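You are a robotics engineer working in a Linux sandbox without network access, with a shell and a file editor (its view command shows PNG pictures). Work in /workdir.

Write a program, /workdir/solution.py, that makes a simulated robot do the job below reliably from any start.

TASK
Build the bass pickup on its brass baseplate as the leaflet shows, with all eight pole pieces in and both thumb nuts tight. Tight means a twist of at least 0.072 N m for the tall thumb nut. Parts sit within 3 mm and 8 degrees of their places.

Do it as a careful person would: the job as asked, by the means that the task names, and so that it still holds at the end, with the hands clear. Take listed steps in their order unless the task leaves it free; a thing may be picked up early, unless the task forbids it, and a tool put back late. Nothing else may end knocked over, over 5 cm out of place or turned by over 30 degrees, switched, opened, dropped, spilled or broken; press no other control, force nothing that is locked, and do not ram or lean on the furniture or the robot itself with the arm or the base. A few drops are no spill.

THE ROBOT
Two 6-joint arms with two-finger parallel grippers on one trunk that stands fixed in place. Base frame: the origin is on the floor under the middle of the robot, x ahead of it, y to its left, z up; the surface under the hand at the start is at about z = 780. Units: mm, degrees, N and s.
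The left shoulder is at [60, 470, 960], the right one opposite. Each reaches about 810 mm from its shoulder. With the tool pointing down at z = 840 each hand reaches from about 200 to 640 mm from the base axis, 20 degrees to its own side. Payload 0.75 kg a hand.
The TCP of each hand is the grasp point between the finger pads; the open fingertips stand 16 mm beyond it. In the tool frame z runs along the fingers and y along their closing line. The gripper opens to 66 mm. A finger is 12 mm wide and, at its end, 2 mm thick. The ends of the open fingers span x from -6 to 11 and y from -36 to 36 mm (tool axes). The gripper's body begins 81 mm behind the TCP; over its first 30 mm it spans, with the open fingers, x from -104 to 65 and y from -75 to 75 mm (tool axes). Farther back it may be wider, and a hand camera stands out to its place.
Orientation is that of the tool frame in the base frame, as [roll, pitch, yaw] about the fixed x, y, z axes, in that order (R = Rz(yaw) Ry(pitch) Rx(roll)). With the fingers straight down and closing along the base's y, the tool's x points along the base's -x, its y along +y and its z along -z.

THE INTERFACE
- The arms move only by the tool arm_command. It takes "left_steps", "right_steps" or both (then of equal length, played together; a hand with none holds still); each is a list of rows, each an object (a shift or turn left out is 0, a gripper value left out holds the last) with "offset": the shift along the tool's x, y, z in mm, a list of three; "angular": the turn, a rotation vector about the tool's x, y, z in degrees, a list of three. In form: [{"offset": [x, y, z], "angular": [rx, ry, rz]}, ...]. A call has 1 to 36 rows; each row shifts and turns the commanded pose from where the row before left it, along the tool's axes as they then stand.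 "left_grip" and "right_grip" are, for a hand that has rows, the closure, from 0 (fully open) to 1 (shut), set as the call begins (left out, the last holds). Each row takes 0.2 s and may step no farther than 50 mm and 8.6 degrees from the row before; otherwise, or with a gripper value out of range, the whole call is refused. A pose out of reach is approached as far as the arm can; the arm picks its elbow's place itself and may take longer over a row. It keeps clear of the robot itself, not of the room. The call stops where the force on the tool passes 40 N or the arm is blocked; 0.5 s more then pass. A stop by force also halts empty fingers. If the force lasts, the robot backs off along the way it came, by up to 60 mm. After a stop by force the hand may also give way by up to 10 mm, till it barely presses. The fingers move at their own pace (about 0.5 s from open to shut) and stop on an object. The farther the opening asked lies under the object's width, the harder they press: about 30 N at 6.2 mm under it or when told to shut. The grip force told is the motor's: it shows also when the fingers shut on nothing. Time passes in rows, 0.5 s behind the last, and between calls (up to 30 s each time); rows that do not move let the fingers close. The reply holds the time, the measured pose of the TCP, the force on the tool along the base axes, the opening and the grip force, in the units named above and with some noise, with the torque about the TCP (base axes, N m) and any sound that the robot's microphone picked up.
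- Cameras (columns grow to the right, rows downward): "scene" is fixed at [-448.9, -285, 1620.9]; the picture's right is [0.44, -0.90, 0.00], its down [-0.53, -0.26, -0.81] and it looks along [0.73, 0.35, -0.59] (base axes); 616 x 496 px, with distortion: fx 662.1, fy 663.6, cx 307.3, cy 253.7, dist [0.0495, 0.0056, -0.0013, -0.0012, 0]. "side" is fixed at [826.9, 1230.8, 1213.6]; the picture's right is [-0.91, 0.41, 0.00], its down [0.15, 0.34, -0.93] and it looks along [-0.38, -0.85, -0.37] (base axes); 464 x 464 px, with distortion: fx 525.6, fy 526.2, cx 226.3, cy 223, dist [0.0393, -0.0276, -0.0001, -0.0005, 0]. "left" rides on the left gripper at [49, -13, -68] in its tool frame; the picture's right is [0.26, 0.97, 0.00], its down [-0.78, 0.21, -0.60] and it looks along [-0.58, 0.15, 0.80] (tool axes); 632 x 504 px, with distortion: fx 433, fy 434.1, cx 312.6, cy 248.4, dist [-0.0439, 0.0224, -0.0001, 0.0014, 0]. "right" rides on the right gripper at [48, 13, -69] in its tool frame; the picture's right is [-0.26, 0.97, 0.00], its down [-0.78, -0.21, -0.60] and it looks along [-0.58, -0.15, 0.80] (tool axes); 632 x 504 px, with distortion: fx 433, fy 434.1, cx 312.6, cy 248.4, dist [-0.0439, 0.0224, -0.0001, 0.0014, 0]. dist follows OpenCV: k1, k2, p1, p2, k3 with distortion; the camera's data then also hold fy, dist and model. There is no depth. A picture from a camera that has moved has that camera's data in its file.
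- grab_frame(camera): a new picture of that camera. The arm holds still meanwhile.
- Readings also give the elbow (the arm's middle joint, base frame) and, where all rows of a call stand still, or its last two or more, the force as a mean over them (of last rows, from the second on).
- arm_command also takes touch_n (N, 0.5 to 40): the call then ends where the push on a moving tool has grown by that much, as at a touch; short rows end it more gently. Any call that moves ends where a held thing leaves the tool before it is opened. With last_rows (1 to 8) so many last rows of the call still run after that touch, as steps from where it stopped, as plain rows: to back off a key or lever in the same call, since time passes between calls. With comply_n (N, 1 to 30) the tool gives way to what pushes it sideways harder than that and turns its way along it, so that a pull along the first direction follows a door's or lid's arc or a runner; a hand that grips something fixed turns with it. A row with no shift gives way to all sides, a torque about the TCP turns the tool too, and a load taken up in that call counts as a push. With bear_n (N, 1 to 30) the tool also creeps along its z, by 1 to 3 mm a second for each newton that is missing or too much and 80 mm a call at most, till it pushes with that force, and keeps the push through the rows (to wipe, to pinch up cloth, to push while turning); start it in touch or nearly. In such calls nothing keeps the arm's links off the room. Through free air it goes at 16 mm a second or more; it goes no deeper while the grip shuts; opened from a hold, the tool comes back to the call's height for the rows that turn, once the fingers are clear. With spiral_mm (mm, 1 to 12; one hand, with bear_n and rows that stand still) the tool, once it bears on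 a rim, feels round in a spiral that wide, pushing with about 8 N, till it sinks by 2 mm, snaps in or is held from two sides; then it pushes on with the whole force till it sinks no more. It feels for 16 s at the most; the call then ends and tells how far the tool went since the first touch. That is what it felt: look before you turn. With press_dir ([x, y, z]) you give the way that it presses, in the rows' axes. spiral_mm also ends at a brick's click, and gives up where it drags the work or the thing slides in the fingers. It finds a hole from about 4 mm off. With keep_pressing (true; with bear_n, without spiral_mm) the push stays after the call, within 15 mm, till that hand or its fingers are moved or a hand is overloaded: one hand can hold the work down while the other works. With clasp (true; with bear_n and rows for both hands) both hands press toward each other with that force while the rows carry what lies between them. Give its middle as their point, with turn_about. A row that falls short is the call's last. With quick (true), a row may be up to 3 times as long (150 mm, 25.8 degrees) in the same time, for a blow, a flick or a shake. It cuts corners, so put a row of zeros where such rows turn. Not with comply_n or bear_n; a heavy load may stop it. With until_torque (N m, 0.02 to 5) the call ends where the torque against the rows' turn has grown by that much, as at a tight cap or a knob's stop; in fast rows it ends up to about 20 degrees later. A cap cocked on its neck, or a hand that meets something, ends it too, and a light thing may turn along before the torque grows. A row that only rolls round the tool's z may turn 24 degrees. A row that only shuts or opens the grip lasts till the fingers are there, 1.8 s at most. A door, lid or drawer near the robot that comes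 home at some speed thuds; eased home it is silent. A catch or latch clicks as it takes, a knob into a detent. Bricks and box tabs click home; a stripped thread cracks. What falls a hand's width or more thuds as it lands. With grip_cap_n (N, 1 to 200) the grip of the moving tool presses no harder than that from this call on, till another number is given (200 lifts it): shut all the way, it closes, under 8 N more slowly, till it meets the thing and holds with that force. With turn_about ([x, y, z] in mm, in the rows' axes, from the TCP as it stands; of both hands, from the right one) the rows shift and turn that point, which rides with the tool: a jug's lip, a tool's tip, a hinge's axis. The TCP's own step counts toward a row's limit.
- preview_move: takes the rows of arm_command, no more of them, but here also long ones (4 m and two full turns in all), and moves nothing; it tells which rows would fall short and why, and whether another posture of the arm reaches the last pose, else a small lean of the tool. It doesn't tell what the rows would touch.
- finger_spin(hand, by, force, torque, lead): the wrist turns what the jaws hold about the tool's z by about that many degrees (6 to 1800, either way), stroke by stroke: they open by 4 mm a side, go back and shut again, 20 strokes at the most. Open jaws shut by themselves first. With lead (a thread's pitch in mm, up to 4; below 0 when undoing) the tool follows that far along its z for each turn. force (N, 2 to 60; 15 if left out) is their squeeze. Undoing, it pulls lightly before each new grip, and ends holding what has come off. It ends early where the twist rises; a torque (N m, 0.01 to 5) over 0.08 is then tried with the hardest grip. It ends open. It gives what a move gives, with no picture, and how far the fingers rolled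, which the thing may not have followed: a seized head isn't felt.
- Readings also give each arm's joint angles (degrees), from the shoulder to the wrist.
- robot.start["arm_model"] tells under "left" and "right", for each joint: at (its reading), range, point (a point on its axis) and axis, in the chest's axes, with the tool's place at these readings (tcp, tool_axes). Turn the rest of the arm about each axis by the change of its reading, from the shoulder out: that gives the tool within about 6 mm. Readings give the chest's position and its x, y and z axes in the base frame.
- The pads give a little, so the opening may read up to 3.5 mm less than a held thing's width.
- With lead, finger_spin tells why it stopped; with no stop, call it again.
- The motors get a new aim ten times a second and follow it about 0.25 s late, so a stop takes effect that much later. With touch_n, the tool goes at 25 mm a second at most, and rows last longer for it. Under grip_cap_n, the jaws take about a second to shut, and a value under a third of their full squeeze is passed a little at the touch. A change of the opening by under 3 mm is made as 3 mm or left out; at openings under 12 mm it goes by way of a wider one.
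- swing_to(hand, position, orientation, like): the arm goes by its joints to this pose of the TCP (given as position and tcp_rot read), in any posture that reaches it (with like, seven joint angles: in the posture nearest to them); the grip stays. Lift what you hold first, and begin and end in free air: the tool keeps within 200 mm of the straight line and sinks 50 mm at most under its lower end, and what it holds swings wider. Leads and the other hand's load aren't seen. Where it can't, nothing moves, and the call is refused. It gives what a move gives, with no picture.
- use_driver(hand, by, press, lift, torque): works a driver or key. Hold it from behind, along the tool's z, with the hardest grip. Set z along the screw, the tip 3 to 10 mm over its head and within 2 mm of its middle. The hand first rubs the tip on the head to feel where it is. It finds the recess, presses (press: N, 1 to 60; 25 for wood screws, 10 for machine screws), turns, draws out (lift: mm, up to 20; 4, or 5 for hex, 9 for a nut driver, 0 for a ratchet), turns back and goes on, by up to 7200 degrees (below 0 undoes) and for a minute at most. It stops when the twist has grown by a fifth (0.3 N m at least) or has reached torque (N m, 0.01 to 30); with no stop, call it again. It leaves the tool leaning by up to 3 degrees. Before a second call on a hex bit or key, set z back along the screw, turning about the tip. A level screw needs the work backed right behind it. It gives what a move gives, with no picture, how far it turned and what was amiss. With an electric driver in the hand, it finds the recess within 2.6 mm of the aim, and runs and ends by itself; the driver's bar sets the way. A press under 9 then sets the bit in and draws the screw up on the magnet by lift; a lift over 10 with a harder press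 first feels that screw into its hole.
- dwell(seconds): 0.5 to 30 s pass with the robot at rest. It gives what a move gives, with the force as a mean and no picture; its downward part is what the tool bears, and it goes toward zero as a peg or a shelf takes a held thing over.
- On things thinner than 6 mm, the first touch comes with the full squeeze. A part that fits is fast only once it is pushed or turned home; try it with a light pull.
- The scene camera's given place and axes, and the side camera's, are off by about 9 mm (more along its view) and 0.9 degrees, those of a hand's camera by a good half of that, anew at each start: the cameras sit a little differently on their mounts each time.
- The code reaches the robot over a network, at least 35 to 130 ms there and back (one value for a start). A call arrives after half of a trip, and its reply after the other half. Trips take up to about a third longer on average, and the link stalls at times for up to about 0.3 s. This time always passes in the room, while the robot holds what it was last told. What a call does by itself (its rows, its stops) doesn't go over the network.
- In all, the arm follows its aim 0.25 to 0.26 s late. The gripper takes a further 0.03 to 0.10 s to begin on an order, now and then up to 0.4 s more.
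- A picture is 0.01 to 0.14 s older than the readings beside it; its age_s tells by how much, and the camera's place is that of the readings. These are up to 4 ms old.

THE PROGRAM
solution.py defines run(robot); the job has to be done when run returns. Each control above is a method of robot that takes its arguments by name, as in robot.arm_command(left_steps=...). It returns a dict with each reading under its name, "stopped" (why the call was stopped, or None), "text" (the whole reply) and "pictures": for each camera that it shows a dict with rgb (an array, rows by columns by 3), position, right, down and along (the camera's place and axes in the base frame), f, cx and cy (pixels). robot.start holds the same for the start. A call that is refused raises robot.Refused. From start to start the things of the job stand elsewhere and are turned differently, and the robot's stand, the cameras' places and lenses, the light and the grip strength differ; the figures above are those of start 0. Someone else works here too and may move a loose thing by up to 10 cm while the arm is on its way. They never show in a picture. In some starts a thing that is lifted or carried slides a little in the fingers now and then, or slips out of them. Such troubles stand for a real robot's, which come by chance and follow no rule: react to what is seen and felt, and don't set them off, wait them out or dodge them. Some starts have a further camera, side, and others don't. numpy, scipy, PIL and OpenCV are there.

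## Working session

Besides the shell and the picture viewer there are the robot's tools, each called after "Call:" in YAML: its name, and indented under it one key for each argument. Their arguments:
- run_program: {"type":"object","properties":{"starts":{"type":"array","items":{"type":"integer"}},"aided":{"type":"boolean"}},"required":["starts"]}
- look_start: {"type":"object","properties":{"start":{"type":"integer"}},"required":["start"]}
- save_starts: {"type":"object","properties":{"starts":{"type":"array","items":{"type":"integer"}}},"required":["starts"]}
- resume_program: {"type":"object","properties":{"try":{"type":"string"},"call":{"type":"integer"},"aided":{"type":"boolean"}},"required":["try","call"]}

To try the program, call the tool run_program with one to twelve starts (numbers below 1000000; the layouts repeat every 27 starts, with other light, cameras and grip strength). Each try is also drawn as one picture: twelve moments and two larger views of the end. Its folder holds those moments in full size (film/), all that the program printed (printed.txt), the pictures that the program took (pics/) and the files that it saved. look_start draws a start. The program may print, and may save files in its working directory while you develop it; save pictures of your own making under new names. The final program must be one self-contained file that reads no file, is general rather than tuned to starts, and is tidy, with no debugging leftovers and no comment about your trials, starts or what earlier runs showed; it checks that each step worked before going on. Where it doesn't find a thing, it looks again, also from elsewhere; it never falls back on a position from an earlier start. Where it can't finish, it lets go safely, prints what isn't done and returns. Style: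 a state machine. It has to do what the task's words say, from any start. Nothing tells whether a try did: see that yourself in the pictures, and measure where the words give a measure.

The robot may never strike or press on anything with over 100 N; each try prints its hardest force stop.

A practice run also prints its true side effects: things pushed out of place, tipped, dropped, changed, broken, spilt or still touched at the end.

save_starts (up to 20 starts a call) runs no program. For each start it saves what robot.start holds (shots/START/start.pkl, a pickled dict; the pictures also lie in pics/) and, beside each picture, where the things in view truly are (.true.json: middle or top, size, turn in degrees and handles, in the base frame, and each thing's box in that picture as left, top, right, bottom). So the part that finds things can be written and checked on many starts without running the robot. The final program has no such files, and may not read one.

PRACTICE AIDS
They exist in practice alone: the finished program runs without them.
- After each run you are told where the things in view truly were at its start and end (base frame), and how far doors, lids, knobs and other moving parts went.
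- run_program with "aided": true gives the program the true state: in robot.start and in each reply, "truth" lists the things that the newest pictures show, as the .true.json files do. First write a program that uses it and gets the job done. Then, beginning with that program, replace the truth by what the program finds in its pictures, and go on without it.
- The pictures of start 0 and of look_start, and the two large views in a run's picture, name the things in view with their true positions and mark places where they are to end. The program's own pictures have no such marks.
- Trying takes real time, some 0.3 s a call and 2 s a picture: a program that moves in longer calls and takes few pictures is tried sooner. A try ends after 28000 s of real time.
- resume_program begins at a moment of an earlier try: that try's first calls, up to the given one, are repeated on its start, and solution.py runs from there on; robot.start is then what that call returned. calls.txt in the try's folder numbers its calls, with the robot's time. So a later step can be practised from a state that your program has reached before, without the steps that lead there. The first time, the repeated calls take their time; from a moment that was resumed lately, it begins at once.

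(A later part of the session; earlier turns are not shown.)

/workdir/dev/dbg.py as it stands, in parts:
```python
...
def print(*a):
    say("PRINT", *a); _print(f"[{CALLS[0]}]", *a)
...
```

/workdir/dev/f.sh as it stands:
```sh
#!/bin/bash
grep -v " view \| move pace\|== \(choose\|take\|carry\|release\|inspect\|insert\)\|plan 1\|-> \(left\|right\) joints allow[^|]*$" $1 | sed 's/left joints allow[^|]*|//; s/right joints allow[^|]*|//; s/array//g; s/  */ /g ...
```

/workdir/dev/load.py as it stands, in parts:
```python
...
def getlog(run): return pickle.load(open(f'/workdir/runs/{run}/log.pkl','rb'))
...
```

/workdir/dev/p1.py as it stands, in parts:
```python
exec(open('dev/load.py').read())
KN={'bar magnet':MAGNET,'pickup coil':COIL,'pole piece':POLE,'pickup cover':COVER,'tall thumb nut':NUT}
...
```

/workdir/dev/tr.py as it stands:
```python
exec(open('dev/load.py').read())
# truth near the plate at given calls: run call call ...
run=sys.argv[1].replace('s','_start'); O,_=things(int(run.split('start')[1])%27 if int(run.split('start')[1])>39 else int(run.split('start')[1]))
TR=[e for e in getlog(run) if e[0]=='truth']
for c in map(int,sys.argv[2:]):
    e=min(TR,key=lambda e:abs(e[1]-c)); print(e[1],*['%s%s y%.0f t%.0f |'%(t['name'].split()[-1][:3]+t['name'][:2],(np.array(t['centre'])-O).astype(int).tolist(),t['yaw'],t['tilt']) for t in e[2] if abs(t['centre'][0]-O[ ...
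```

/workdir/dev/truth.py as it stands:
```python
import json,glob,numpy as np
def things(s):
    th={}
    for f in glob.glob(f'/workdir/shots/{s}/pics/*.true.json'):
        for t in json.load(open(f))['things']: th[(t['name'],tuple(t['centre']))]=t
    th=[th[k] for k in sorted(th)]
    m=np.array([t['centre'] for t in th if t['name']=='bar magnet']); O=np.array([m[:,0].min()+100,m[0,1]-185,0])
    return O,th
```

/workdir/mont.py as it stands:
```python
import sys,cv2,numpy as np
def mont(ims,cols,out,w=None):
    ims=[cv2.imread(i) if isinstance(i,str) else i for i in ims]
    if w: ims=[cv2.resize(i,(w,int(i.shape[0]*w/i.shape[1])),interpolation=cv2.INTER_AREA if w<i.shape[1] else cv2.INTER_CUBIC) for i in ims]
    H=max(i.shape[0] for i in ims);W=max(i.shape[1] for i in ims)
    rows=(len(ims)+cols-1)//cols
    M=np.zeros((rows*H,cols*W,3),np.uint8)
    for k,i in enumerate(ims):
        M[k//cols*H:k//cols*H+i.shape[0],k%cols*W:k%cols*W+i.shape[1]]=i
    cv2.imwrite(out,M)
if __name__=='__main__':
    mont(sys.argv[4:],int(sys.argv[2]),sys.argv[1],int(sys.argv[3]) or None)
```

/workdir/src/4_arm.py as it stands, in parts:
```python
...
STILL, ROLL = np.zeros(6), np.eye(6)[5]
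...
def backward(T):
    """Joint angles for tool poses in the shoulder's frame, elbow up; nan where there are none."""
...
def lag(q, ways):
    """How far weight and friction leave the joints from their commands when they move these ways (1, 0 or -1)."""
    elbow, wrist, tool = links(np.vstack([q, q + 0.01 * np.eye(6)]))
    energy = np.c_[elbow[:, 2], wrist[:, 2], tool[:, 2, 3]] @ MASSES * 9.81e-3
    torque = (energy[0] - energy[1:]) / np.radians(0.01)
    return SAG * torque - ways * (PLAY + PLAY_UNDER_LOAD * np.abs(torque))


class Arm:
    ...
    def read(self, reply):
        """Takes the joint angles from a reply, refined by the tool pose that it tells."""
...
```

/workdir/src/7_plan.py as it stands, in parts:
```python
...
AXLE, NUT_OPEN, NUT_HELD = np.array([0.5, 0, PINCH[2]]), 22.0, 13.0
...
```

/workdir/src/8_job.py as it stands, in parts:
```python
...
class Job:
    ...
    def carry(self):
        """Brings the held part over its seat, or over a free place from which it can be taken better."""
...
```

View /workdir/v/a.png

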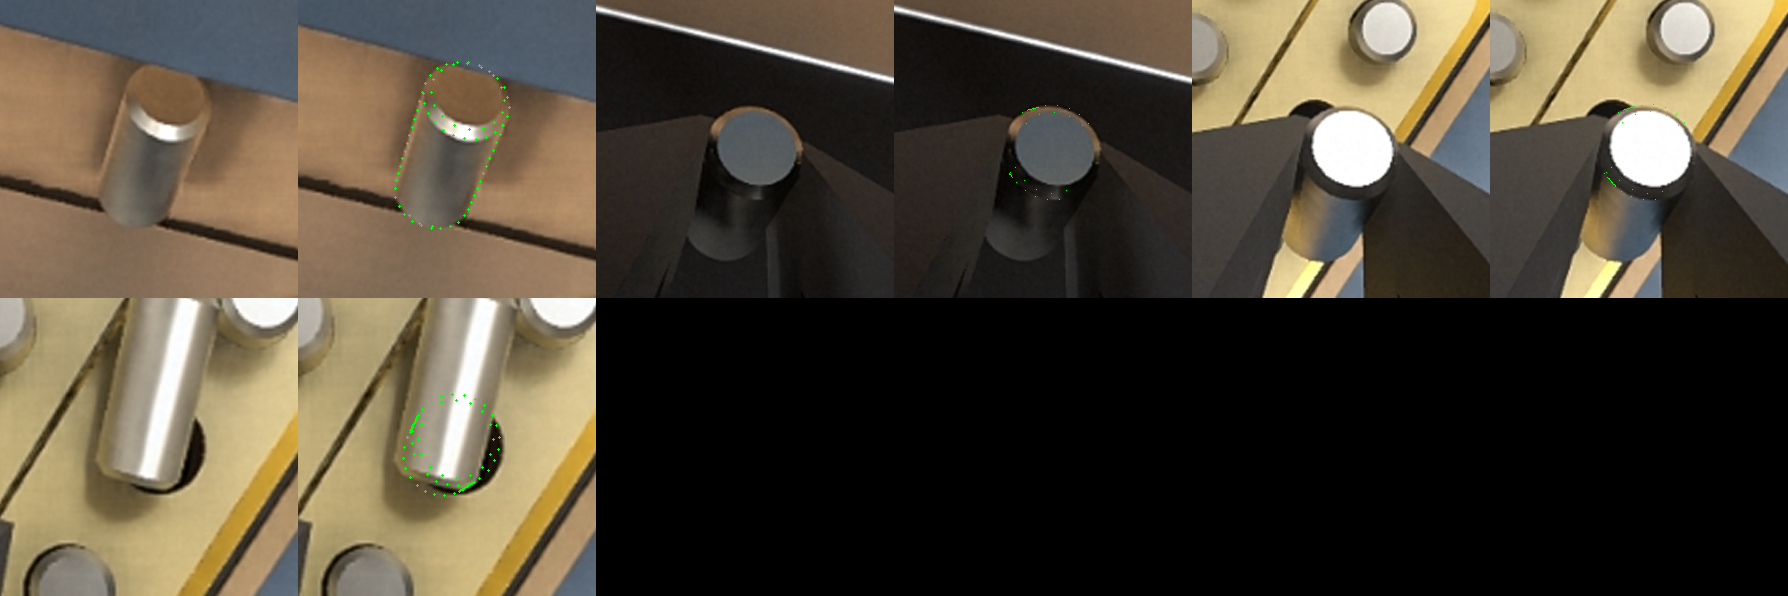

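```bash
cd /workdir; OPENBLAS_NUM_THREADS=1 python dev/tr.py 018s3 494 566 680 697 711 716 920; dev/f.sh runs/018_start3/log.txt 150 | grep -v "route\|until_torque" | awk -F'[][]' '$2>=899 && $2<=975'
```

```text
494 magba[13, 1, 798] y-90 t0 | coipi[-10, -1, 808] y90 t0 | magba[-11, 0, 798] y-90 t0 | coipi[13, 0, 808] y90 t0 | piepo[13, 29, 812] y-153 t0 | piepo[-11, -29, 812] y101 t0 | piepo[13, 10, 812] y109 t0 | piepo[12, -9, 812] y9 t0 | piepo[-11, 9, 812] y-17 t0 | piepo[-6, -15, 819] y-131 t101 | piepo[13, -29, 812] y166 t0 | piepo[-11, 28, 812] y46 t0 | baspi[1, 0, 800] y-90 t0 |
566 magba[13, 1, 798] y-90 t0 | coipi[-25, 5, 807] y90 t105 | magba[-10, 1, 798] y-90 t0 | coipi[12, 0, 808] y90 t0 | piepo[-39, -24, 800] y76 t120 | piepo[12, 10, 812] y109 t0 | piepo[12, -9, 812] y10 t0 | piepo[-39, 15, 802] y171 t144 | piepo[12, -29, 812] y166 t0 | piepo[-39, 33, 801] y113 t121 | covpi[3, -2, 850] y-90 t0 | baspi[1, 0, 800] y-90 t0 | boapi[-20, 0, 789] y-90 t0 |
680 magba[13, 1, 798] y-90 t0 | coipi[-35, 3, 807] y92 t140 | magba[-10, 1, 798] y-90 t0 | coipi[12, 1, 808] y90 t0 | piepo[12, 29, 812] y-153 t0 | piepo[12, 10, 812] y109 t0 | piepo[12, -9, 812] y10 t0 | piepo[12, -28, 812] y166 t0 | covpi[2, 2, 818] y-90 t2 | baspi[1, 1, 800] y-90 t0 |
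697 magba[12, 1, 798] y-90 t0 | coipi[-38, 3, 806] y93 t155 | magba[-11, 1, 798] y-90 t0 | coipi[12, 1, 808] y90 t0 | piepo[11, 29, 812] y-153 t0 | piepo[11, 10, 812] y109 t0 | piepo[11, -9, 812] y11 t0 | piepo[11, -28, 812] y166 t0 | covpi[-13, 12, 848] y-88 t2 | baspi[0, 1, 800] y-90 t0 |
711 magba[12, 0, 798] y-90 t0 | coipi[-38, 4, 804] y90 t138 | magba[-11, 1, 798] y-91 t0 | coipi[11, 0, 808] y89 t0 | piepo[12, 29, 812] y-154 t0 | piepo[12, 10, 812] y108 t0 | piepo[11, -9, 812] y11 t0 | piepo[11, -28, 812] y165 t0 | covpi[-1, 1, 815] y-91 t1 | baspi[0, 1, 800] y-91 t0 |
716 magba[12, 0, 798] y-90 t0 | coipi[-40, 3, 804] y89 t106 | magba[-11, 0, 798] y-90 t0 | coipi[11, 0, 808] y90 t0 | piepo[11, 28, 812] y-154 t0 | piepo[11, 9, 812] y108 t0 | piepo[11, -10, 812] y11 t0 | piepo[11, -29, 812] y165 t0 | covpi[0, 0, 807] y-90 t0 | baspi[0, 0, 800] y-90 t0 |
922 magba[10, -2, 798] y-90 t0 | coipi[-41, 3, 804] y89 t106 | magba[-13, 0, 798] y-90 t0 | coipi[10, -1, 808] y90 t0 | piepo[10, 27, 812] y-154 t0 | piepo[10, 8, 812] y108 t0 | piepo[10, -10, 812] y12 t0 | piepo[10, -29, 812] y165 t0 | covpi[-2, 0, 807] y-90 t0 | nutta[-1, 63, 815] y-113 t0 | nutta[-1, -65, 810] y-148 t0 | baspi[-1, -1, 800] y-90 t0 |
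[899] 1300s held thumb nut [-0.08 0.09 -0.55 0.39 -0.32 0.28] 0.82/56 F[ 1.4 -0.5 -6.3] gap 16.6 g 24.7
[899] 1300s put seat 1 [ 0. 64. 803.3] up [0. 0. 1.] lean 38 open 29.6 drop 0.0
[901] 1307s held thumb nut [ 0. 0.05 -0.07 0.13 0.24 0.12] 0.93/56 F[-4.3 -3.7 1. ] gap 16.6 g 24.3
[905] 1312s home [ 0.71 -0.02 0.21] [-0.16 -0.06 0.09] lead [ 0.06 -0.22 0. ] off 0.71
[909] 1316s home [0.66 0.14 1.25] [ 0.07 -0.25 0.15] lead [ 0.06 -0.22 0. ] off 0.68
[910] 1317s down 5.1 [-0.33 -1.06 -5.1 -0.34 -0.13 0.22] F[-2. -1.4 6.6] gap 16.6 g 23.7
[911] 1318s down 5.0 [-1.07 -2.13 -4.97 -0.75 -0.02 0.29] F[-3.2 -2.6 9.1] gap 16.3 g 23.9
[913] 1332s  {'bear_n': 6, 'spiral_mm': 2.5, 'press_dir': [-0.623, -0.008, 0.782]} -> the right tool went since the first touch: [-1.1, -3.2, -4.4] | 
[914] 1332s held thumb nut [ 0.51 -0. -0.29 0.34 -0.32 0.17] 0.85/55 F[-3.4 -1.7 1.8] gap 15.9 g 24.0
[914] 1332s felt 1.4 [ 0.58 0.47 -1.37 -0.17 -0. 1.65] F[-3.4 -1.7 1.8] gap 15.9 g 24.0
[917] 1335s seated thumb nut 1 [-0.24 -0.04 0.29 0.23 -0.84 0. ] 0.88/82 first 0.88 truth (([ 9., 63., 815.]), -113.0, 0)
[917] 1335s == align
[917] 1335s strokes left 102.0 lean 6 [ -0.22 67.19 815.24]
[926] 1354s home [ 0.49 -0.47 1.02] [-0.3 -0.27 -0.24] lead [-0.22 -0.17 0. ] off 0.68
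[930] 1357s == run_down
[931] 1358s stroke 0 total 0 [0.59 0.93 3.52] F[ 5.6 -8. -0.3] gap 20.9 g 0.0
[933] 1363s stroke 1 total 101 [ 2.59 -2.5 7.73] F[ 3.9 -5.6 -4.2] gap 21.6 g 0.1
[933] 1363s PRINT setback in run_down: the hand has strayed from the thumb nut
[933] 1363s == recover
[935] 1366s == align
[935] 1366s strokes left 102.0 lean 6 [ -0.22 67.19 815.24]
[941] 1373s home [ 0.44 0.06 -0.68] [-0.4 -0.12 -0.15] lead [-0.22 -0.17 0. ] off 0.45
[945] 1376s == run_down
[946] 1378s stroke 0 total 101 [1.28 0.28 2.76] F[ 5.7 -7. -0.9] gap 21.6 g 0.0
[948] 1383s stroke 1 total 201 [-0.3 -0.6 0.71] F[ 1.9 -1.8 -0.6] gap 21.4 g 0.1
[950] 1387s stroke 1 total 303 [-1.45 0.81 -2.69] F[ 4. -6. 0.1] gap 22.3 g 0.0
[952] 1392s stroke 1 total 404 [-1.47 -0.68 -1.68] F[ 0.6 -0.8 -0.9] gap 21.9 g 0.0
[954] 1397s stroke 0 total 506 [-0.88 0.14 -1.29] F[-6.9 9.6 -1. ] gap 21.6 g 0.1
[957] 1401s stroke 1 total 607 [ 0.85 0.95 -3.85] F[-2.8 3.5 -0.6] gap 21.9 g 0.0 truth (([ 10., 63., 814.]), 58.0, 0)
[957] 1401s PRINT setback in run_down: the hand has strayed from the thumb nut
[957] 1401s == recover
[959] 1404s == align
[959] 1404s strokes left 102.0 lean 6 [ -0.22 67.19 815.24]
[965] 1412s home [ 0.07 -1.38 -0.24] [-0.58 -0.18 -0.1 ] lead [-0.22 -0.17 0. ] off 1.38
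[969] 1416s home [-0.03 -0.39 0.12] [ 0.33 0.04 -0.04] lead [-0.22 -0.17 0. ] off 0.39
[973] 1419s == run_down
[974] 1421s stroke 0 total 607 [-1.83 1.01 -4.58] F[-3.7 3.8 0.5] gap 21.9 g 0.0
[974] 1421s PRINT setback in run_down: the hand has strayed from the thumb nut
[974] 1421s == recover
```

```bash
cd /workdir; dev/f.sh runs/018_start26/log.txt 150 | grep -v "route\|until_torque.*[0-9]\]$" | awk -F'[][]' '$2>=705 && $2<=860' | cut -c1-140
```

```text
[708] 992s home [-0.03 -0.22 0.26] [-0.02 0.01 -0.14] lead [0.04 0.23 0. ] off 0.22
[709] 992s down 2.1 [ 0.05 -0.17 -2.14 -0.03 -0.01 -0.12] F[ 0.1 -1.5 3.1] gap 16.3 g 25.2
[710] 993s down 1.3 [ 0.43 -0.02 -1.29 -0.02 -0.04 -0.1 ] F[0.1 0.8 4.2] gap 16.1 g 25.6
[711] 994s down 1.2 [ 0.26 0.18 -1.23 0.33 -0.16 -0.26] F[-0.1 1.3 7.6] gap 16.1 g 24.6
[712] 995s down 1.2 [ 0.26 0.21 -1.22 0.37 -0.15 -0.25] F[-4.5 4.3 8.5] gap 16.1 g 25.2
[713] 996s down 1.1 [ 0.11 0.33 -1.11 0.43 -0.19 -0.28] F[-5.3 4.4 9.3] gap 16.1 g 25.0
[717] 999s seated thumb nut 0 [-0.21 -0.55 1.2 -0.28 0.13 0. ] 0.89/64 first 0.89 truth (([ 0., -69., 815.]), 27.0, 0)
[717] 999s == align
[717] 999s strokes left 78.0 lean 3 [ -0.69 -67.67 815.6 ]
[723] 1010s home [ 0.68 -0.55 1.03] [-0.2 -0.25 0.04] lead [0.2 0.21 0. ] off 0.88
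[727] 1015s home [-0.31 -0.51 -0.15] [-0.13 -0.05 0.02] lead [0.2 0.21 0. ] off 0.60
[731] 1018s == run_down
[732] 1019s stroke 1 total 0 [-0.46 -0.06 0.57] F[-1.5 0.3 -1.8] gap 22.1 g 0.1
[734] 1023s stroke 1 total 77 [0.26 0.27 1.68] F[-1.4 1.8 -1.7] gap 22.3 g 0.0
[736] 1027s stroke 1 total 154 [-0.7 1.2 -4.18] F[-6.8 7.7 -0.7] gap 22.1 g 0.1
[736] 1027s PRINT setback in run_down: the hand has strayed from the thumb nut
[736] 1027s == recover
[738] 1030s == align
[738] 1030s strokes left 78.0 lean 3 [ -0.69 -67.67 815.6 ]
[744] 1036s home [-0.32 -0.34 -0.93] [ 0.07 -0.09 0.02] lead [0.2 0.21 0. ] off 0.47
[748] 1040s == run_down
[749] 1041s stroke 0 total 154 [-0.33 -0.58 1.24] F[ 8. -7.7 0.2] gap 22.1 g 0.0
[751] 1045s stroke 1 total 231 [-0.43 0.02 0.08] F[ 1.4 -0.8 -1.6] gap 22.1 g 0.0
[753] 1050s stroke 1 total 309 [ 1.01 0.36 -0.52] F[-3.1 2.9 -1.8] gap 22.3 g 0.0
[755] 1054s stroke 1 total 386 [ 0.01 0.29 -0.83] F[ 7.4 -7.6 -0.6] gap 22.1 g 0.0
[757] 1058s stroke 1 total 464 [ 0.26 0.66 -1.93] F[ 3.9 -3.4 -1.2] gap 22.1 g 0.0
[760] 1062s stroke 1 total 541 [-0.39 0.36 -1.77] F[ 6.9 -6. 0.4] gap 22.1 g 0.1 truth (([ 0., -69., 814.]), -161.0, 0)
[762] 1066s stroke 0 total 619 [-0.31 1.23 -2.62] F[-7.3 7.1 -0.3] gap 22.3 g 0.1
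[764] 1070s stroke 1 total 696 [-0.62 0.18 -0.51] F[ 6.6 -6.8 0.7] gap 22.3 g 0.1
[766] 1074s stroke 1 total 773 [ 0.87 -0.26 1.13] F[ 8.8 -7.3 -0.4] gap 22.1 g 0.0
[768] 1078s stroke 1 total 850 [ 0.22 -0.91 -0.3 ] F[ 0.8 -0.8 -0.6] gap 22.3 g 0.1
[770] 1083s stroke 1 total 928 [-0.24 -0.17 -0.31] F[ 5.2 -5.4 0.9] gap 21.9 g 0.0
[773] 1087s stroke 1 total 1005 [-0.62 0.54 -2.58] F[ 0.3 -0.3 -0.1] gap 22.1 g 0.1 truth (([ -1., -69., 812.]), 85.0, 0)
[775] 1091s stroke 1 total 1083 [ 0.25 1. -1.47] F[ 0.2 -0.7 0.4] gap 22.1 g 0.0
[777] 1095s stroke 0 total 1160 [-0.57 0.44 -1.6 ] F[ 1.3 -1.5 1. ] gap 22.3 g 0.1
[779] 1099s stroke 1 total 1238 [-0.14 -0.03 -1.27] F[-7.9 7.4 -0.5] gap 22.1 g 0.0
[781] 1104s stroke 1 total 1315 [ 0.32 -0.37 -1.86] F[-5.6 5.3 0.4] gap 22.1 g 0.2
[783] 1107s stroke 1 total 1392 [-0.55 -0.22 -0.17] F[ 5.3 -4.8 0.9] gap 22.1 g 0.1
[786] 1111s stroke 1 total 1470 [ 0.15 -0.02 0.1 ] F[-5.4 4.2 0.2] gap 21.9 g 0.0 truth (([ -1., -69., 811.]), -15.0, 0)
[788] 1116s stroke 1 total 1547 [-0.02 -0.3 0.3 ] F[ 4.9 -5.6 0.3] gap 22.3 g 0.1
[790] 1120s stroke 1 total 1624 [ 1.55 -1.44 4.53] F[ 7.1 -7.7 0.4] gap 22.1 g 0.1
[790] 1120s PRINT setback in run_down: the hand has strayed from the thumb nut
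[790] 1120s == recover
[792] 1123s == align
[792] 1123s strokes left 78.0 lean 3 [ -0.69 -67.67 815.6 ]
[798] 1129s home [-0. -0.94 0.72] [-0.09 -0.17 0.04] lead [0.2 0.21 0. ] off 0.94
[802] 1134s home [-0.8 -0.12 -1.17] [ 0.02 -0.07 0.04] lead [0.2 0.21 0. ] off 0.80
[806] 1137s == run_down
[807] 1139s stroke 0 total 1624 [ 0.04 -0.91 4.13] F[ 5. -5.1 -2.4] gap 22.1 g 0.0
[807] 1139s PRINT setback in run_down: the hand has strayed from the thumb nut
[807] 1139s == recover
[809] 1142s == align
[809] 1142s strokes left 78.0 lean 3 [ -0.69 -67.67 815.6 ]
[815] 1148s home [ 0.72 -0.65 2.47] [-0.2 -0.46 0.12] lead [0.2 0.21 0. ] off 0.97
[819] 1153s home [-0.07 0.45 -0.58] [-0.05 0.29 0.08] lead [0.2 0.21 0. ] off 0.45
[823] 1156s == run_down
[824] 1157s stroke 0 total 1624 [-0.45 0.31 -2.54] F[-4.2 4.7 -1.3] gap 22.1 g 0.1
[826] 1161s stroke 1 total 1701 [-0.09 0.43 -2.56] F[0.1 0.5 0.3] gap 22.1 g 0.0
[828] 1166s stroke 1 total 1778 [-0.06 0.95 -1.28] F[ 1.3 -0.8 -0.3] gap 22.1 g 0.0
[830] 1170s stroke 1 total 1856 [-0.54 0.75 -4.52] F[-9.5 9. 0.2] gap 21.9 g 0.1
[830] 1170s PRINT setback in run_down: the hand has strayed from the thumb nut
[830] 1170s == recover
[832] 1172s == align
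[832] 1172s strokes left 78.0 lean 3 [ -0.69 -67.67 815.6 ]
[838] 1179s home [ 0.88 -0.3 1.38] [-0.1 -0.16 -0.03] lead [0.2 0.21 0. ] off 0.93
[842] 1184s home [ 0.44 -0.56 -0.59] [-0.19 -0.12 -0.03] lead [0.2 0.21 0. ] off 0.71
[846] 1187s == run_down
[847] 1188s stroke 1 total 1856 [ 0.39 -0.49 2.94] F[ 5.4 -5.4 -2.7] gap 21.9 g 0.1
[849] 1193s stroke 1 total 1933 [ 0.3 -0.3 0.96] F[-3.3 2.3 -2.8] gap 22.1 g 0.1
[851] 1196s stroke 1 total 2010 [ 0.32 -0.78 1.01] F[ 2.8 -3.7 -1. ] gap 21.6 g 0.0
[853] 1200s stroke 1 total 2088 [ 0.02 0.02 -0.82] F[-0.9 0. -1.3] gap 22.1 g 0.1
[854] 1203s  {'until_torque': 0.1} -> stopped in row 5 (left hand): the torque grew by the amount asked; 
[854] 1203s == let_go
[856] 1206s == align
[856] 1206s strokes left 36.0 lean 0 [ -0. -64.75 809.5 ]
```

```bash
cd /workdir; cat dev/load.py | head -40; cat > dev/n1.py <<'EOF'
exec(open('dev/load.py').read())
run=sys.argv[1].replace('s','_start'); a,b=map(int,sys.argv[2:4])
for e in getlog(run):
    if e[0]=='sent' and a<=e[1]<=b:
        _,c,h,aim,q,T,gap,F=e; cmd=backward(aim)
        print(c,'q',q.round(1),'err',(q-cmd).round(2),'mid',lag(q,STILL)[:5].round(2),'tip',carry(T,AXLE[None])[0].round(1),'cmdz %.1f'%aim[2,3])
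EOF
OPENBLAS_NUM_THREADS=1 python dev/n1.py 018s3 926 975 | cut -c1-175
```

```text
import sys,pickle,json,time,glob,os
sys.path[:0]=['/workdir','/workdir/dev']
for f in sorted(glob.glob('/workdir/src/*.py')): exec(compile(open(f).read(),f,'exec'))
from mont import mont
from truth import things
np.set_printoptions(suppress=True,linewidth=220,precision=2)
def note(*a): pass
import functools
@functools.lru_cache(None)
def getlog(run): return pickle.load(open(f'/workdir/runs/{run}/log.pkl','rb'))
@functools.lru_cache(None)
def picfiles(run):
    fs=sorted(glob.glob(f"/workdir/runs/{run}/pics/*.png"),key=lambda f:int(os.path.basename(f).split('_')[0]))
    return dict(zip([e[1] for e in getlog(run) if e[0]=='view'][::-1],fs[::-1]))
def getview(run,d):
    f=picfiles(run)[d['call']]
    v=View(dict(rgb=cv2.imread(f)[...,::-1],f=d['focal'][0],fy=d['focal'][1],cx=d['centre'][0],cy=d['centre'][1],dist=d['lens'],right=d['T'][:3,0],down=d['T'][:3,1],along=d['T'][:3,2],position=d['T'][:3,3]))
    v.mount,v.fingers,v.q,v.gap,v.call=d['mount'],finger_hulls(d['gap']),d['q'],d['gap'],d['call']; return v
def draw(v,items,scale=1,crop=None,exact=True):
    o,size=np.zeros(2),np.array(v.rgb.shape[1::-1])
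    if crop is not None: o=v.project(np.array(crop[0],float))-crop[1]; size=np.array([2*crop[1]]*2)
    im=cv2.warpAffine(np.ascontiguousarray(v.rgb[...,::-1]),np.c_[np.eye(2)*scale,-o*scale],tuple((size*scale).astype(int)),flags=cv2.INTER_CUBIC)
    for k,(s,T) in enumerate(items):
        for u in v.trace(s,T,exact=exact).pixels: cv2.circle(im,tuple(((u-o)*scale).round().astype(int)),0 if scale<2 else 1,(0,0,255) if s is BENCH else (0,255,0),-1)
    return im
926 q [-52.5  55.5  41.9  -0.2  75.9  42.1] err [ 0.27  0.85 -0.22 -0.15  0.46  0.  ] mid [0.   1.48 0.38 0.   0.07] tip [ -0.9  64.6 828.4] cmdz -108.7
927 q [-52.5  56.   41.9  -0.2  75.7  42.1] err [ 0.26  0.97 -0.28 -0.16  0.66  0.  ] mid [0.   1.48 0.38 0.   0.06] tip [ -1.2  64.7 823.4] cmdz -112.8
928 q [-52.6  56.2  41.9  -0.2  75.3  42. ] err [ 0.17  0.8  -0.33 -0.15  0.6  -0.1 ] mid [0.   1.49 0.38 0.   0.07] tip [ -1.1  63.1 822.1] cmdz -116.2
929 q [-52.6  56.2  42.6  -0.2  74.4  42. ] err [ 0.16  0.67 -0.25 -0.15  0.52 -0.11] mid [0.   1.48 0.38 0.   0.07] tip [ -1.2  63.2 818.4] cmdz -120.9
930 q [-52.6  56.4  42.6  -0.2  74.2  42. ] err [ 0.17  0.84 -0.69 -0.14  0.78 -0.11] mid [0.   1.49 0.38 0.   0.07] tip [ -0.9  63.  816. ] cmdz -123.8
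931 q [-52.6  56.6  43.1  -0.2  73.5  -8.3] err [-0.1   2.11 -0.17  0.01  0.22  0.38] mid [0.   1.49 0.38 0.   0.07] tip [ -1.4  63.  811.9] cmdz -111.7
932 q [-52.5  56.5  43.4  -0.1  73.2  91.9] err [ 0.01  1.99  0.12  0.1  -0.11 -0.85] mid [0.   1.49 0.38 0.   0.07] tip [  0.8  63.8 811.8] cmdz -111.7
933 q [-52.6  56.3  44.5  -0.2  73.1  -7.4] err [-0.1   2.04  1.    0.02 -0.18  0.4 ] mid [0.   1.48 0.38 0.   0.06] tip [ -3.4  66.4 807.7] cmdz -110.4
934 q [-52.5  56.2  44.5  -0.2  73.1  -7.8] err [-0.02  1.99  1.    0.05 -0.19  0.04] mid [0.   1.48 0.38 0.   0.06] tip [ -2.6  66.9 808.3] cmdz -110.4
935 q [-52.5  53.9  37.8  -0.1  81.4  -7.9] err [ 0.    2.52 -0.31  0.11  0.36 -0.11] mid [0.   1.48 0.39 0.   0.07] tip [ -0.7  65.1 866. ] cmdz -54.1
936 q [-52.5  54.9  38.8  -0.3  80.2  42.1] err [ 0.02  1.26  0.19  0.07  0.18 -0.39] mid [0.   1.48 0.39 0.   0.06] tip [ -1.6  65.7 850.9] cmdz -79.8
938 q [-52.2  55.5  41.   -0.   77.   42.4] err [ 0.23  1.13 -0.6   0.08  0.77  0.01] mid [0.   1.48 0.38 0.   0.06] tip [  1.6  66.8 833. ] cmdz -102.9
939 q [-52.4  55.6  41.   -0.   77.   42.2] err [ 0.23  1.18 -0.63  0.06  0.76  0.01] mid [0.   1.48 0.38 0.   0.06] tip [  0.   65.5 832.6] cmdz -102.9
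940 q [-52.5  55.6  41.1  -0.   76.8  42.1] err [ 0.25  1.06 -0.63  0.08  0.76 -0.01] mid [0.   1.48 0.38 0.   0.07] tip [ -0.1  64.9 832.1] cmdz -104.7
941 q [-52.6  55.6  41.4  -0.   76.3  42.1] err [ 0.22  0.83 -0.32  0.03  0.57  0.02] mid [0.   1.48 0.38 0.   0.07] tip [ -0.8  64.  830.1] cmdz -107.4
942 q [-52.6  55.9  41.7  -0.   75.6  42. ] err [ 0.17  0.78 -0.51  0.03  0.61 -0.06] mid [0.   1.48 0.38 0.   0.07] tip [ -0.6  63.  826. ] cmdz -113.1
943 q [-52.7  56.   42.6  -0.   74.6  42. ] err [ 0.14  0.9  -0.65  0.04  0.7  -0.07] mid [0.   1.48 0.38 0.   0.07] tip [ -1.4  63.4 820. ] cmdz -118.6
944 q [-52.7  56.1  42.7  -0.   74.4  42. ] err [ 0.13  0.87 -0.75  0.04  0.83 -0.07] mid [0.   1.48 0.38 0.   0.07] tip [ -1.4  63.2 818.3] cmdz -121.2
945 q [-52.7  56.2  43.1  -0.   73.8  42. ] err [ 0.16  0.84 -0.6   0.04  0.68 -0.06] mid [0.   1.48 0.38 0.   0.07] tip [ -1.3  63.5 815. ] cmdz -124.0
946 q [-52.6  56.2  43.6  -0.1  73.4  -8.8] err [-0.14  1.75  0.37  0.1   0.05 -0.  ] mid [0.   1.48 0.38 0.   0.07] tip [ -2.1  63.7 812.7] cmdz -111.4
947 q [-52.4  56.2  43.5  -0.2  73.5  91.8] err [ 0.06  1.7   0.31 -0.01  0.17 -0.78] mid [0.   1.48 0.38 0.   0.07] tip [  0.1  64.7 813.6] cmdz -111.4
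948 q [-52.5  56.1  43.4  -0.2  73.6  -8. ] err [-0.03  1.76  0.18  0.1   0.27 -0.21] mid [0.   1.48 0.38 0.   0.07] tip [ -0.5  64.5 814.8] cmdz -110.3
949 q [-52.4  56.1  43.2  -0.4  73.9  93.1] err [ 0.01  1.72 -0.02 -0.16  0.59 -0.5 ] mid [0.   1.48 0.38 0.01 0.07] tip [ -0.3  64.3 816.2] cmdz -110.3
950 q [-52.4  56.1  42.8  -0.2  73.9  -7.8] err [-0.01  1.74 -0.43  0.06  0.54  0.2 ] mid [0.   1.48 0.38 0.   0.07] tip [  0.7  63.1 818.2] cmdz -110.3
951 q [-52.6  55.9  43.3  -0.3  73.5  92.8] err [-0.17  1.56  0.13 -0.05  0.21 -0.61] mid [0.   1.48 0.38 0.   0.07] tip [ -0.8  62.5 817.2] cmdz -110.3
952 q [-52.3  55.9  43.4  -0.2  73.6  -7.9] err [ 0.11  1.6  -0.16  0.06  0.46  0.23] mid [0.   1.48 0.38 0.   0.07] tip [  0.7  64.6 817.1] cmdz -111.4
953 q [-52.5  55.8  43.4  -0.3  73.4  92.9] err [-0.01  1.55 -0.15 -0.    0.26 -0.35] mid [0.   1.48 0.38 0.   0.07] tip [  0.8  63.1 817.7] cmdz -111.4
954 q [-52.4  55.8  43.6  -0.2  73.3  -8.2] err [ 0.07  1.51 -0.03  0.08  0.25  0.09] mid [0.   1.48 0.38 0.   0.07] tip [  0.1  63.8 816.8] cmdz -112.1
955 q [-52.5  55.8  43.6  -0.1  73.1  92.5] err [-0.02  1.5  -0.03  0.16  0.09 -0.7 ] mid [0.   1.48 0.38 0.   0.07] tip [  0.7  62.9 817. ] cmdz -112.1
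956 q [-52.5  55.8  43.3  -0.2  73.7  -8.2] err [-0.    1.44 -0.39  0.1   0.6  -0.16] mid [0.   1.48 0.38 0.   0.07] tip [ -0.6  63.  818.8] cmdz -112.6
958 q [-52.5  55.8  43.3  -0.2  73.7  -8.2] err [ 0.01  1.44 -0.38  0.1   0.6  -0.16] mid [0.   1.48 0.38 0.   0.07] tip [ -1.5  63.1 819.3] cmdz -112.6
959 q [-52.5  53.7  38.9  -0.1  79.9  -8.2] err [ 0.03  2.09  1.14  0.09 -0.23 -0.01] mid [0.   1.48 0.39 0.   0.07] tip [ -1.2  63.7 862.7] cmdz -53.9
960 q [-52.3  55.1  36.8  -0.3  81.4  42.1] err [-0.12  1.05 -0.24  0.07  0.59 -0.52] mid [0.   1.48 0.39 0.   0.07] tip [  0.3  64.2 859.7] cmdz -75.6
962 q [-52.5  55.   41.7   0.   76.5  42.3] err [-0.    0.67  0.05  0.14  0.27 -0.13] mid [ 0.    1.48  0.39 -0.    0.07] tip [ -0.1  65.3 834.4] cmdz -102.9
963 q [-52.5  55.3  41.7   0.   76.4  42.3] err [-0.02  0.87  0.04  0.13  0.3  -0.13] mid [ 0.    1.48  0.38 -0.    0.07] tip [ -0.5  65.5 831.3] cmdz -103.9
964 q [-52.5  55.3  41.7  -0.   76.4  42.3] err [ 0.    0.8   0.03  0.1   0.37 -0.11] mid [0.   1.48 0.38 0.   0.07] tip [ -0.5  65.4 831.3] cmdz -104.7
965 q [-52.5  55.5  41.7   0.   76.3  42.3] err [ 0.07  0.72 -0.    0.11  0.54 -0.09] mid [ 0.    1.48  0.38 -0.    0.06] tip [ -0.5  65.5 829.7] cmdz -107.3
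966 q [-52.1  54.6  41.7  -0.4  76.4  42.8] err [0.26 0.37 0.07 0.15 0.18 0.13] mid [0.   1.48 0.39 0.01 0.07] tip [  2.8  65.7 839.3] cmdz -101.0
967 q [-52.4  54.6  42.6  -0.4  75.4  42.5] err [ 0.18  0.42 -0.06  0.14  0.24  0.05] mid [0.   1.48 0.39 0.   0.07] tip [  0.1  64.2 834.3] cmdz -106.3
968 q [-52.4  54.7  43.3  -0.4  74.7  42.5] err [0.17 0.44 0.22 0.14 0.   0.05] mid [0.   1.48 0.38 0.   0.07] tip [ -0.5  64.6 829.8] cmdz -109.0
969 q [-52.4  54.7  43.4  -0.4  74.6  42.5] err [ 0.2   0.41  0.24  0.13 -0.03  0.07] mid [0.   1.48 0.38 0.   0.07] tip [ -0.4  64.5 829.4] cmdz -109.6
970 q [-52.4  55.   43.7  -0.4  73.9  42.5] err [ 0.23  0.34  0.29  0.1  -0.09  0.1 ] mid [0.   1.48 0.38 0.01 0.07] tip [ -0.1  64.1 824.9] cmdz -114.5
971 q [-52.4  55.3  44.   -0.4  73.3  42.5] err [ 0.22  0.52  0.14  0.12 -0.04  0.1 ] mid [0.   1.48 0.38 0.   0.07] tip [ -0.3  64.1 819.4] cmdz -119.0
972 q [-52.4  55.5  44.1  -0.4  73.1  42.5] err [0.22 0.53 0.04 0.12 0.03 0.1 ] mid [0.   1.48 0.38 0.   0.07] tip [ -0.3  64.  818. ] cmdz -120.9
973 q [-52.4  55.6  44.3  -0.4  72.8  42.5] err [ 0.22  0.56 -0.1   0.12  0.15  0.1 ] mid [0.   1.48 0.38 0.   0.07] tip [ -0.3  64.  815.9] cmdz -123.3
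974 q [-52.4  55.6  43.5  -0.2  73.3  -8.4] err [0.07 1.16 0.17 0.03 0.02 0.15] mid [0.   1.48 0.38 0.   0.08] tip [  1.   62.9 820. ] cmdz -111.4
975 q [-52.4  55.6  43.4  -0.2  73.4  -8.5] err [0.06 1.2  0.08 0.04 0.09 0.09] mid [0.   1.48 0.38 0.   0.08] tip [  1.   62.8 820.1] cmdz -111.4
```

```bash
cd /workdir; cat src/3_vision.py | sed -n 1,175p; sed -n '/def explain/,/^def guesses/p' src/6_parts.py
```

```text
# ---------------------------------------------------------------- pictures

BINS = 12


class Trace:
    """Edge samples as one picture shows them: points, pixels, and normals that point outward."""

    def __init__(self, points, pixels, normals, tones, lengths):
        self.points, self.pixels, self.normals, self.tones, self.lengths = points, pixels, normals, tones, lengths

    def __len__(self):
        return len(self.points)

    def bins(self, count=BINS, period=np.pi):
        return np.round(np.arctan2(self.normals[:, 1], self.normals[:, 0]) * count / period).astype(int) % count


class View:
    """A picture, the pose T of its camera, and the fingers in front of it."""

    def __init__(self, picture):
        self.rgb = np.asarray(picture["rgb"])[..., :3]
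        self.focal = np.array([picture["f"], picture.get("fy", picture["f"])])
        self.centre = np.array([picture["cx"], picture["cy"]])
        self.lens = np.array(picture.get("dist", np.zeros(5)), float)
        axes = np.array([picture[name] for name in ("right", "down", "along")]).T
        self.T = pose(Rotation.from_matrix(axes).as_matrix(), picture["position"])
        self.image = cv2.GaussianBlur(self.rgb.astype(np.float32), (0, 0), 0.6)
        self.fingers, self.mount = [], np.eye(4)

    @property
    def eye(self):
        return self.T[:3, 3]

    def depth(self, points):
        return (points - self.eye) @ self.T[:3, 2]

    def project(self, points):
        q = (points - self.eye) @ self.T[:3, :3]
        x, y = (np.clip(q[..., k] / np.maximum(q[..., 2], 1e-3), -1.5, 1.5) for k in (0, 1))
        k1, k2, p1, p2, k3 = self.lens
        r = x * x + y * y
        gain = 1 + r * (k1 + r * (k2 + r * k3))
        bent = [x * gain + 2 * p1 * x * y + p2 * (r + 2 * x * x), y * gain + p1 * (r + 2 * y * y) + 2 * p2 * x * y]
        return np.stack(bent, -1) * self.focal + self.centre

    def within(self, pixels, border=4):
        return ((pixels > border) & (pixels < np.array(self.rgb.shape[1::-1]) - 1 - border)).all(-1)

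    def sees(self, points, others=(), margin=0.7):
        """Which points are in the picture and hidden neither by a finger nor by the (shape, pose) pairs."""
        seen = self.within(self.project(points)) & (self.depth(points) > 10)
        tool = self.T @ inverse(self.mount)
        for hulls, T, grown in [(self.fingers, tool, margin)] + [(s.hulls, T, -0.3) for s, T in others]:
            back = inverse(T)
            eye, local = carry(back, self.eye[None])[0], carry(back, points)
            for hull in hulls:
                seen[seen] = ~hull.hides(eye, local[seen], grown)
        return seen

    def trace(self, shape, T, others=(), exact=True, margin=0.7):
        rows = shape.table[shape.table[:, 17] >= exact]
        rows = rows[self.sees(carry(T, rows[:, :3]), others, margin)]
        rows = rows[shape.showing(rows, carry(inverse(T), self.eye[None])[0])]
        points = carry(T, rows[:, :3])
        pixels = self.project(points)
        along = unit(self.project(points + 0.1 * rows[:, 3:6] @ T[:3, :3].T) - pixels)
        side = rows[:, 9:12] - rows[:, 6:9] * (rows[:, 9:12] * rows[:, 6:9]).sum(1, keepdims=True) / \
            (rows[:, 6:9] ** 2).sum(1, keepdims=True)
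        outward = self.project(points + 0.1 * unit(side) @ T[:3, :3].T) - pixels
        normals = along[:, ::-1] * [-1, 1]
        normals *= np.where((normals * outward).sum(1) < 0, -1, 1)[:, None]
        return Trace(points, pixels, normals, rows[:, 12:15], rows[:, 15])

    def nearest_edges(self, trace, reach):
        """For each sample, how far along its normal the picture has an edge (nan: none within reach)."""
        steps = np.arange(-reach - 1, reach + 1.1, 0.5)
        profile = 0
        for aside in (-1, 0, 1):
            start = trace.pixels + aside * trace.normals[:, ::-1] * [-1, 1]
            grid = (start[:, None] + steps[:, None] * trace.normals[:, None]).astype(np.float32)
            profile = profile + cv2.remap(self.image, grid[..., 0], grid[..., 1], cv2.INTER_CUBIC,
                                          borderMode=cv2.BORDER_REPLICATE) / 3
        slope = profile[:, 2:] - profile[:, :-2]
        power = np.where(trace.tones.any(1)[:, None], (slope * trace.tones[:, None]).sum(2), np.sqrt((slope ** 2).mean(2)))
        before, here, after, steps = power[:, :-2], power[:, 1:-1], power[:, 2:], steps[2:-2]
        merit = np.where((here >= before) & (here > after) & (here > 3), np.sqrt(np.abs(here)) * np.exp(-(steps / reach) ** 2), 0)
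        best = (np.arange(len(merit)), merit.argmax(1))
        bend = np.minimum(before[best] - 2 * here[best] + after[best], -1e-6)
        return np.where(merit[best] > 0, steps[best[1]] + 0.25 * (before[best] - after[best]) / bend, np.nan)

    def leverage(self, trace, pivot):
        """Pixels along each normal for a step of the thing: mm along and degrees about the axes."""
        slope = np.stack([((self.project(trace.points + 0.01 * e) - trace.pixels) * trace.normals).sum(1) for e in (X, Y, Z)], 1) * 100
        return np.c_[slope, np.radians(np.cross(trace.points - pivot, slope))]

    def thin_edges(self):
        """For each pixel on an edge the bin of the edge's direction, and -1 elsewhere."""
        level = 16 * np.sqrt(cv2.GaussianBlur(self.image, (0, 0), 0.6) + 8)
        gx, gy = cv2.Scharr(level, -1, 1, 0) / 32, cv2.Scharr(level, -1, 0, 1) / 32
        direction = 0.5 * np.arctan2(2 * (gx * gy).mean(2), (gx * gx - gy * gy).mean(2))
        size = np.sqrt((gx * gx + gy * gy).mean(2))
        v, u = np.indices(size.shape, np.float32)
        peak = size > 1.8 + 2.5 * np.percentile(size, 30)
        for sign in (-1, 1):
            peak &= size >= cv2.remap(size, u + sign * np.cos(direction), v + sign * np.sin(direction), cv2.INTER_LINEAR)
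        return np.where(peak, np.round(direction * BINS / np.pi) % BINS, -1).astype(np.int8)

    def silhouette(self, hulls, T, grown):
        """The pixels that solids at a pose cover, grown by so many pixels."""
        mask = np.zeros(self.rgb.shape[:2], np.uint8)
        for hull in hulls:
            corners = carry(T, hull.corners)
            corners = np.linspace(corners, corners[np.argmax(self.depth(corners))], 8).reshape(-1, 3)
            corners = corners[self.depth(corners) > 10]
            if len(corners) > 2:
                cv2.fillConvexPoly(mask, cv2.convexHull(np.round(self.project(corners)).astype(np.int32)), 1)
        return cv2.dilate(mask, np.ones((2 * grown + 1,) * 2)) > 0


class Fit:
    """A measured pose, what the pictures tell about it, and how many samples met an edge."""

    def __init__(self, T, information, seen, met):
        self.T, self.information, self.seen, self.met = T, information, seen, met
        self.share = met / max(seen, 1)
        self.merit = met - 0.5 * seen


def fit_pose(views, shape, T, prior, reaches, others=(), expected=None, pivot=None, margin=0.7):
    """Moves a shape until its edges lie on those of the pictures.

    prior is the information about the step from the expected pose, taken about the pivot.
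    """
    expected = T if expected is None else expected
    handle = np.eye(4) if pivot is None else inverse(expected) @ shift(*pivot)
    for reach in reaches:
        levers, misses, seen = [np.zeros((0, 6))], [np.zeros(0)], 0
        for view in views:
            trace = view.trace(shape, T, others, margin=margin)
            if len(trace):
                miss = view.nearest_edges(trace, reach)
                found = np.isfinite(miss)
                levers.append(view.leverage(trace, (T @ handle)[:3, 3])[found])
                misses.append(miss[found])
                seen += len(trace)
        levers, misses = np.vstack(levers), np.concatenate(misses)
        pull, step, noise = prior @ difference(T @ handle, expected @ handle), np.zeros(6), max(reach / 3, 0.6)
        for scale in (2.0, 1.0, 0.7, 0.7):
            weights = 1 / (1 + ((misses - levers @ step) / (scale * noise)) ** 2) / noise ** 2
            information = levers.T @ (levers * weights[:, None])
            step = np.linalg.solve(information + prior, levers.T @ (weights * misses) + pull)
        T = nudge(T @ handle, step) @ inverse(handle)
    return Fit(T, information, seen, int((np.abs(misses - levers @ step) < 1.0).sum()))


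def bench_guesses(view, span):
    """Poses of the bench that bring its outline onto the borders between blue and wood."""
    image, trace = view.image, view.trace(BENCH, np.eye(4))
    if len(trace) < 30:
        return []
    warmth = cv2.GaussianBlur(np.clip(warm(image) / 0.06, -1, 1), (0, 0), 1.5)[::2, ::2]
    gx, gy = cv2.Sobel(warmth, -1, 1, 0), cv2.Sobel(warmth, -1, 0, 1)
    size, pad = np.hypot(gx, gy) + 1e-6, span // 2 + 40
    votes = [np.maximum((gx * np.cos(a) + gy * np.sin(a)) / size, 0) ** 8 * np.minimum(size / 2.5, 1)
             for a in np.arange(24, dtype=np.float32) * np.pi / 12]
    votes = [np.pad(cv2.GaussianBlur(cv2.dilate(v, np.ones((3, 3))), (0, 0), 1), pad) for v in votes]
    bins = (trace.bins(24, 2 * np.pi) + np.where(trace.tones[:, 0] < 0, 12, 0)) % 24
    middle, matches = trace.pixels.mean(0), []
    for roll in (-6, -3, 0, 3, 6):
        for scale in (0.9, 0.95, 1, 1.05, 1.1):
            pixels = (trace.pixels - middle) @ turn(Z, roll)[:2, :2].T * scale + middle
            total = np.zeros((span + 1, span + 1), np.float32)
    def explain(self, parts):
        for part in parts:
            self.blind |= self.view.silhouette(part.kind.shape.hulls, part.T, 3)
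        self.edges[self.blind], self.distances[:, self.blind] = -1, 255

    def shine(self, patches, poses):
        """For each pose, how much grey there is where steel would mirror the room, and how much there could be."""
        points, normals = carry(poses, patches[:, :3]), patches[:, 3:6] @ np.swapaxes(poses[:, :3, :3], 1, 2)
        sight = unit(self.view.eye - points)
        facing = np.einsum("nsi,nsi->ns", sight, normals)
        skyward = np.clip(5 * (2 * facing * normals[..., 2] - sight[..., 2]), -0.4, 1)
        u, v = np.moveaxis(np.clip(self.view.project(points) + 0.5, 0, np.array(self.edges.shape[::-1]) - 1).astype(int), -1, 0)
        weights = skyward * np.maximum(facing, 0) * patches[:, 6] * ~self.blind[v, u]
        return np.array([(weights * self.gleam[v, u]).sum(1), np.maximum(weights, 0).sum(1)])

    def busy(self, points, radius):
        """How much edge there is round each point, in radii; nan where the point is not seen."""
        sums, pixels = cv2.integral((self.edges >= 0).astype(np.uint8)), self.view.project(points)
        size = radius * self.view.focal[0] / np.maximum(self.view.depth(points), 30)
        (u0, v0), (u1, v1) = (np.clip(pixels + s * size[:, None], 0, self.edges.shape[::-1]).astype(int).T for s in (-1, 1))
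        u, v = np.clip(pixels, 0, np.array(self.edges.shape[::-1]) - 1).astype(int).T
        seen = self.view.within(pixels, -size[:, None] / 2) & (~self.blind[v, u] | (radius > 20))
        return np.where(seen, (sums[v1, u1] - sums[v0, u1] - sums[v1, u0] + sums[v0, u0]) / size, np.nan)

    def support(self, rows, poses, tolerance):
        """For each pose, the samples that lie on an edge less a share of all that should."""
        eyes = np.einsum("ni,nij->nj", self.view.eye - poses[:, :3, 3], poses[:, :3, :3])
        M, rows = (self.K @ inverse(self.view.T)[:3] @ poses).astype(np.float32), rows.T.astype(np.float32)
        first, second = (eyes[:, None].astype(np.float32) @ rows[k:k + 3] > (rows[:3] * rows[k:k + 3]).sum(0) for k in (6, 9))
        shown = ((first != second) | (first & (rows[16] == 0)))[:, 0]
        (x, y, z), (dx, dy, dz) = np.swapaxes(M[..., :3] @ rows[:3] + M[..., 3:], 0, 1), np.swapaxes(M[..., :3] @ rows[3:6], 0, 1)
        z, (height, width) = np.maximum(z, 30), self.edges.shape
        u, v = x / z, y / z
        bins = (np.arctan2(dx - u * dz, v * dz - dy) * np.float32(BINS / np.pi) + (BINS + 0.5)).astype(np.int32) % BINS
        u, v = np.clip(u + 0.5, 0, width - 1).astype(np.int32), np.clip(v + 0.5, 0, height - 1).astype(np.int32)
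        distance = self.distances.take((bins * height + v) * width + u)
        hits = np.maximum(0.6 - (distance / (8 + np.float32(8 * tolerance * self.K[0, 0]) / z)) ** 2, -0.4)
        return (hits * (shown & (distance < 255))) @ rows[15]


def best_apart(states, scores, cell, each, count):
    """The best states, with no more than a few from each cell of the bench."""
    order = np.argsort(-scores)[:40 * count]
    taken, kept = {}, []
    for k, key in zip(order, map(tuple, states[order, :2] // cell)):
        taken[key] = taken.get(key, 0) + 1
        if taken[key] <= each and scores[k] > 0:
            kept.append(k)
    return kept[:count]


def guesses(clues, kind, region, parts, count):
```

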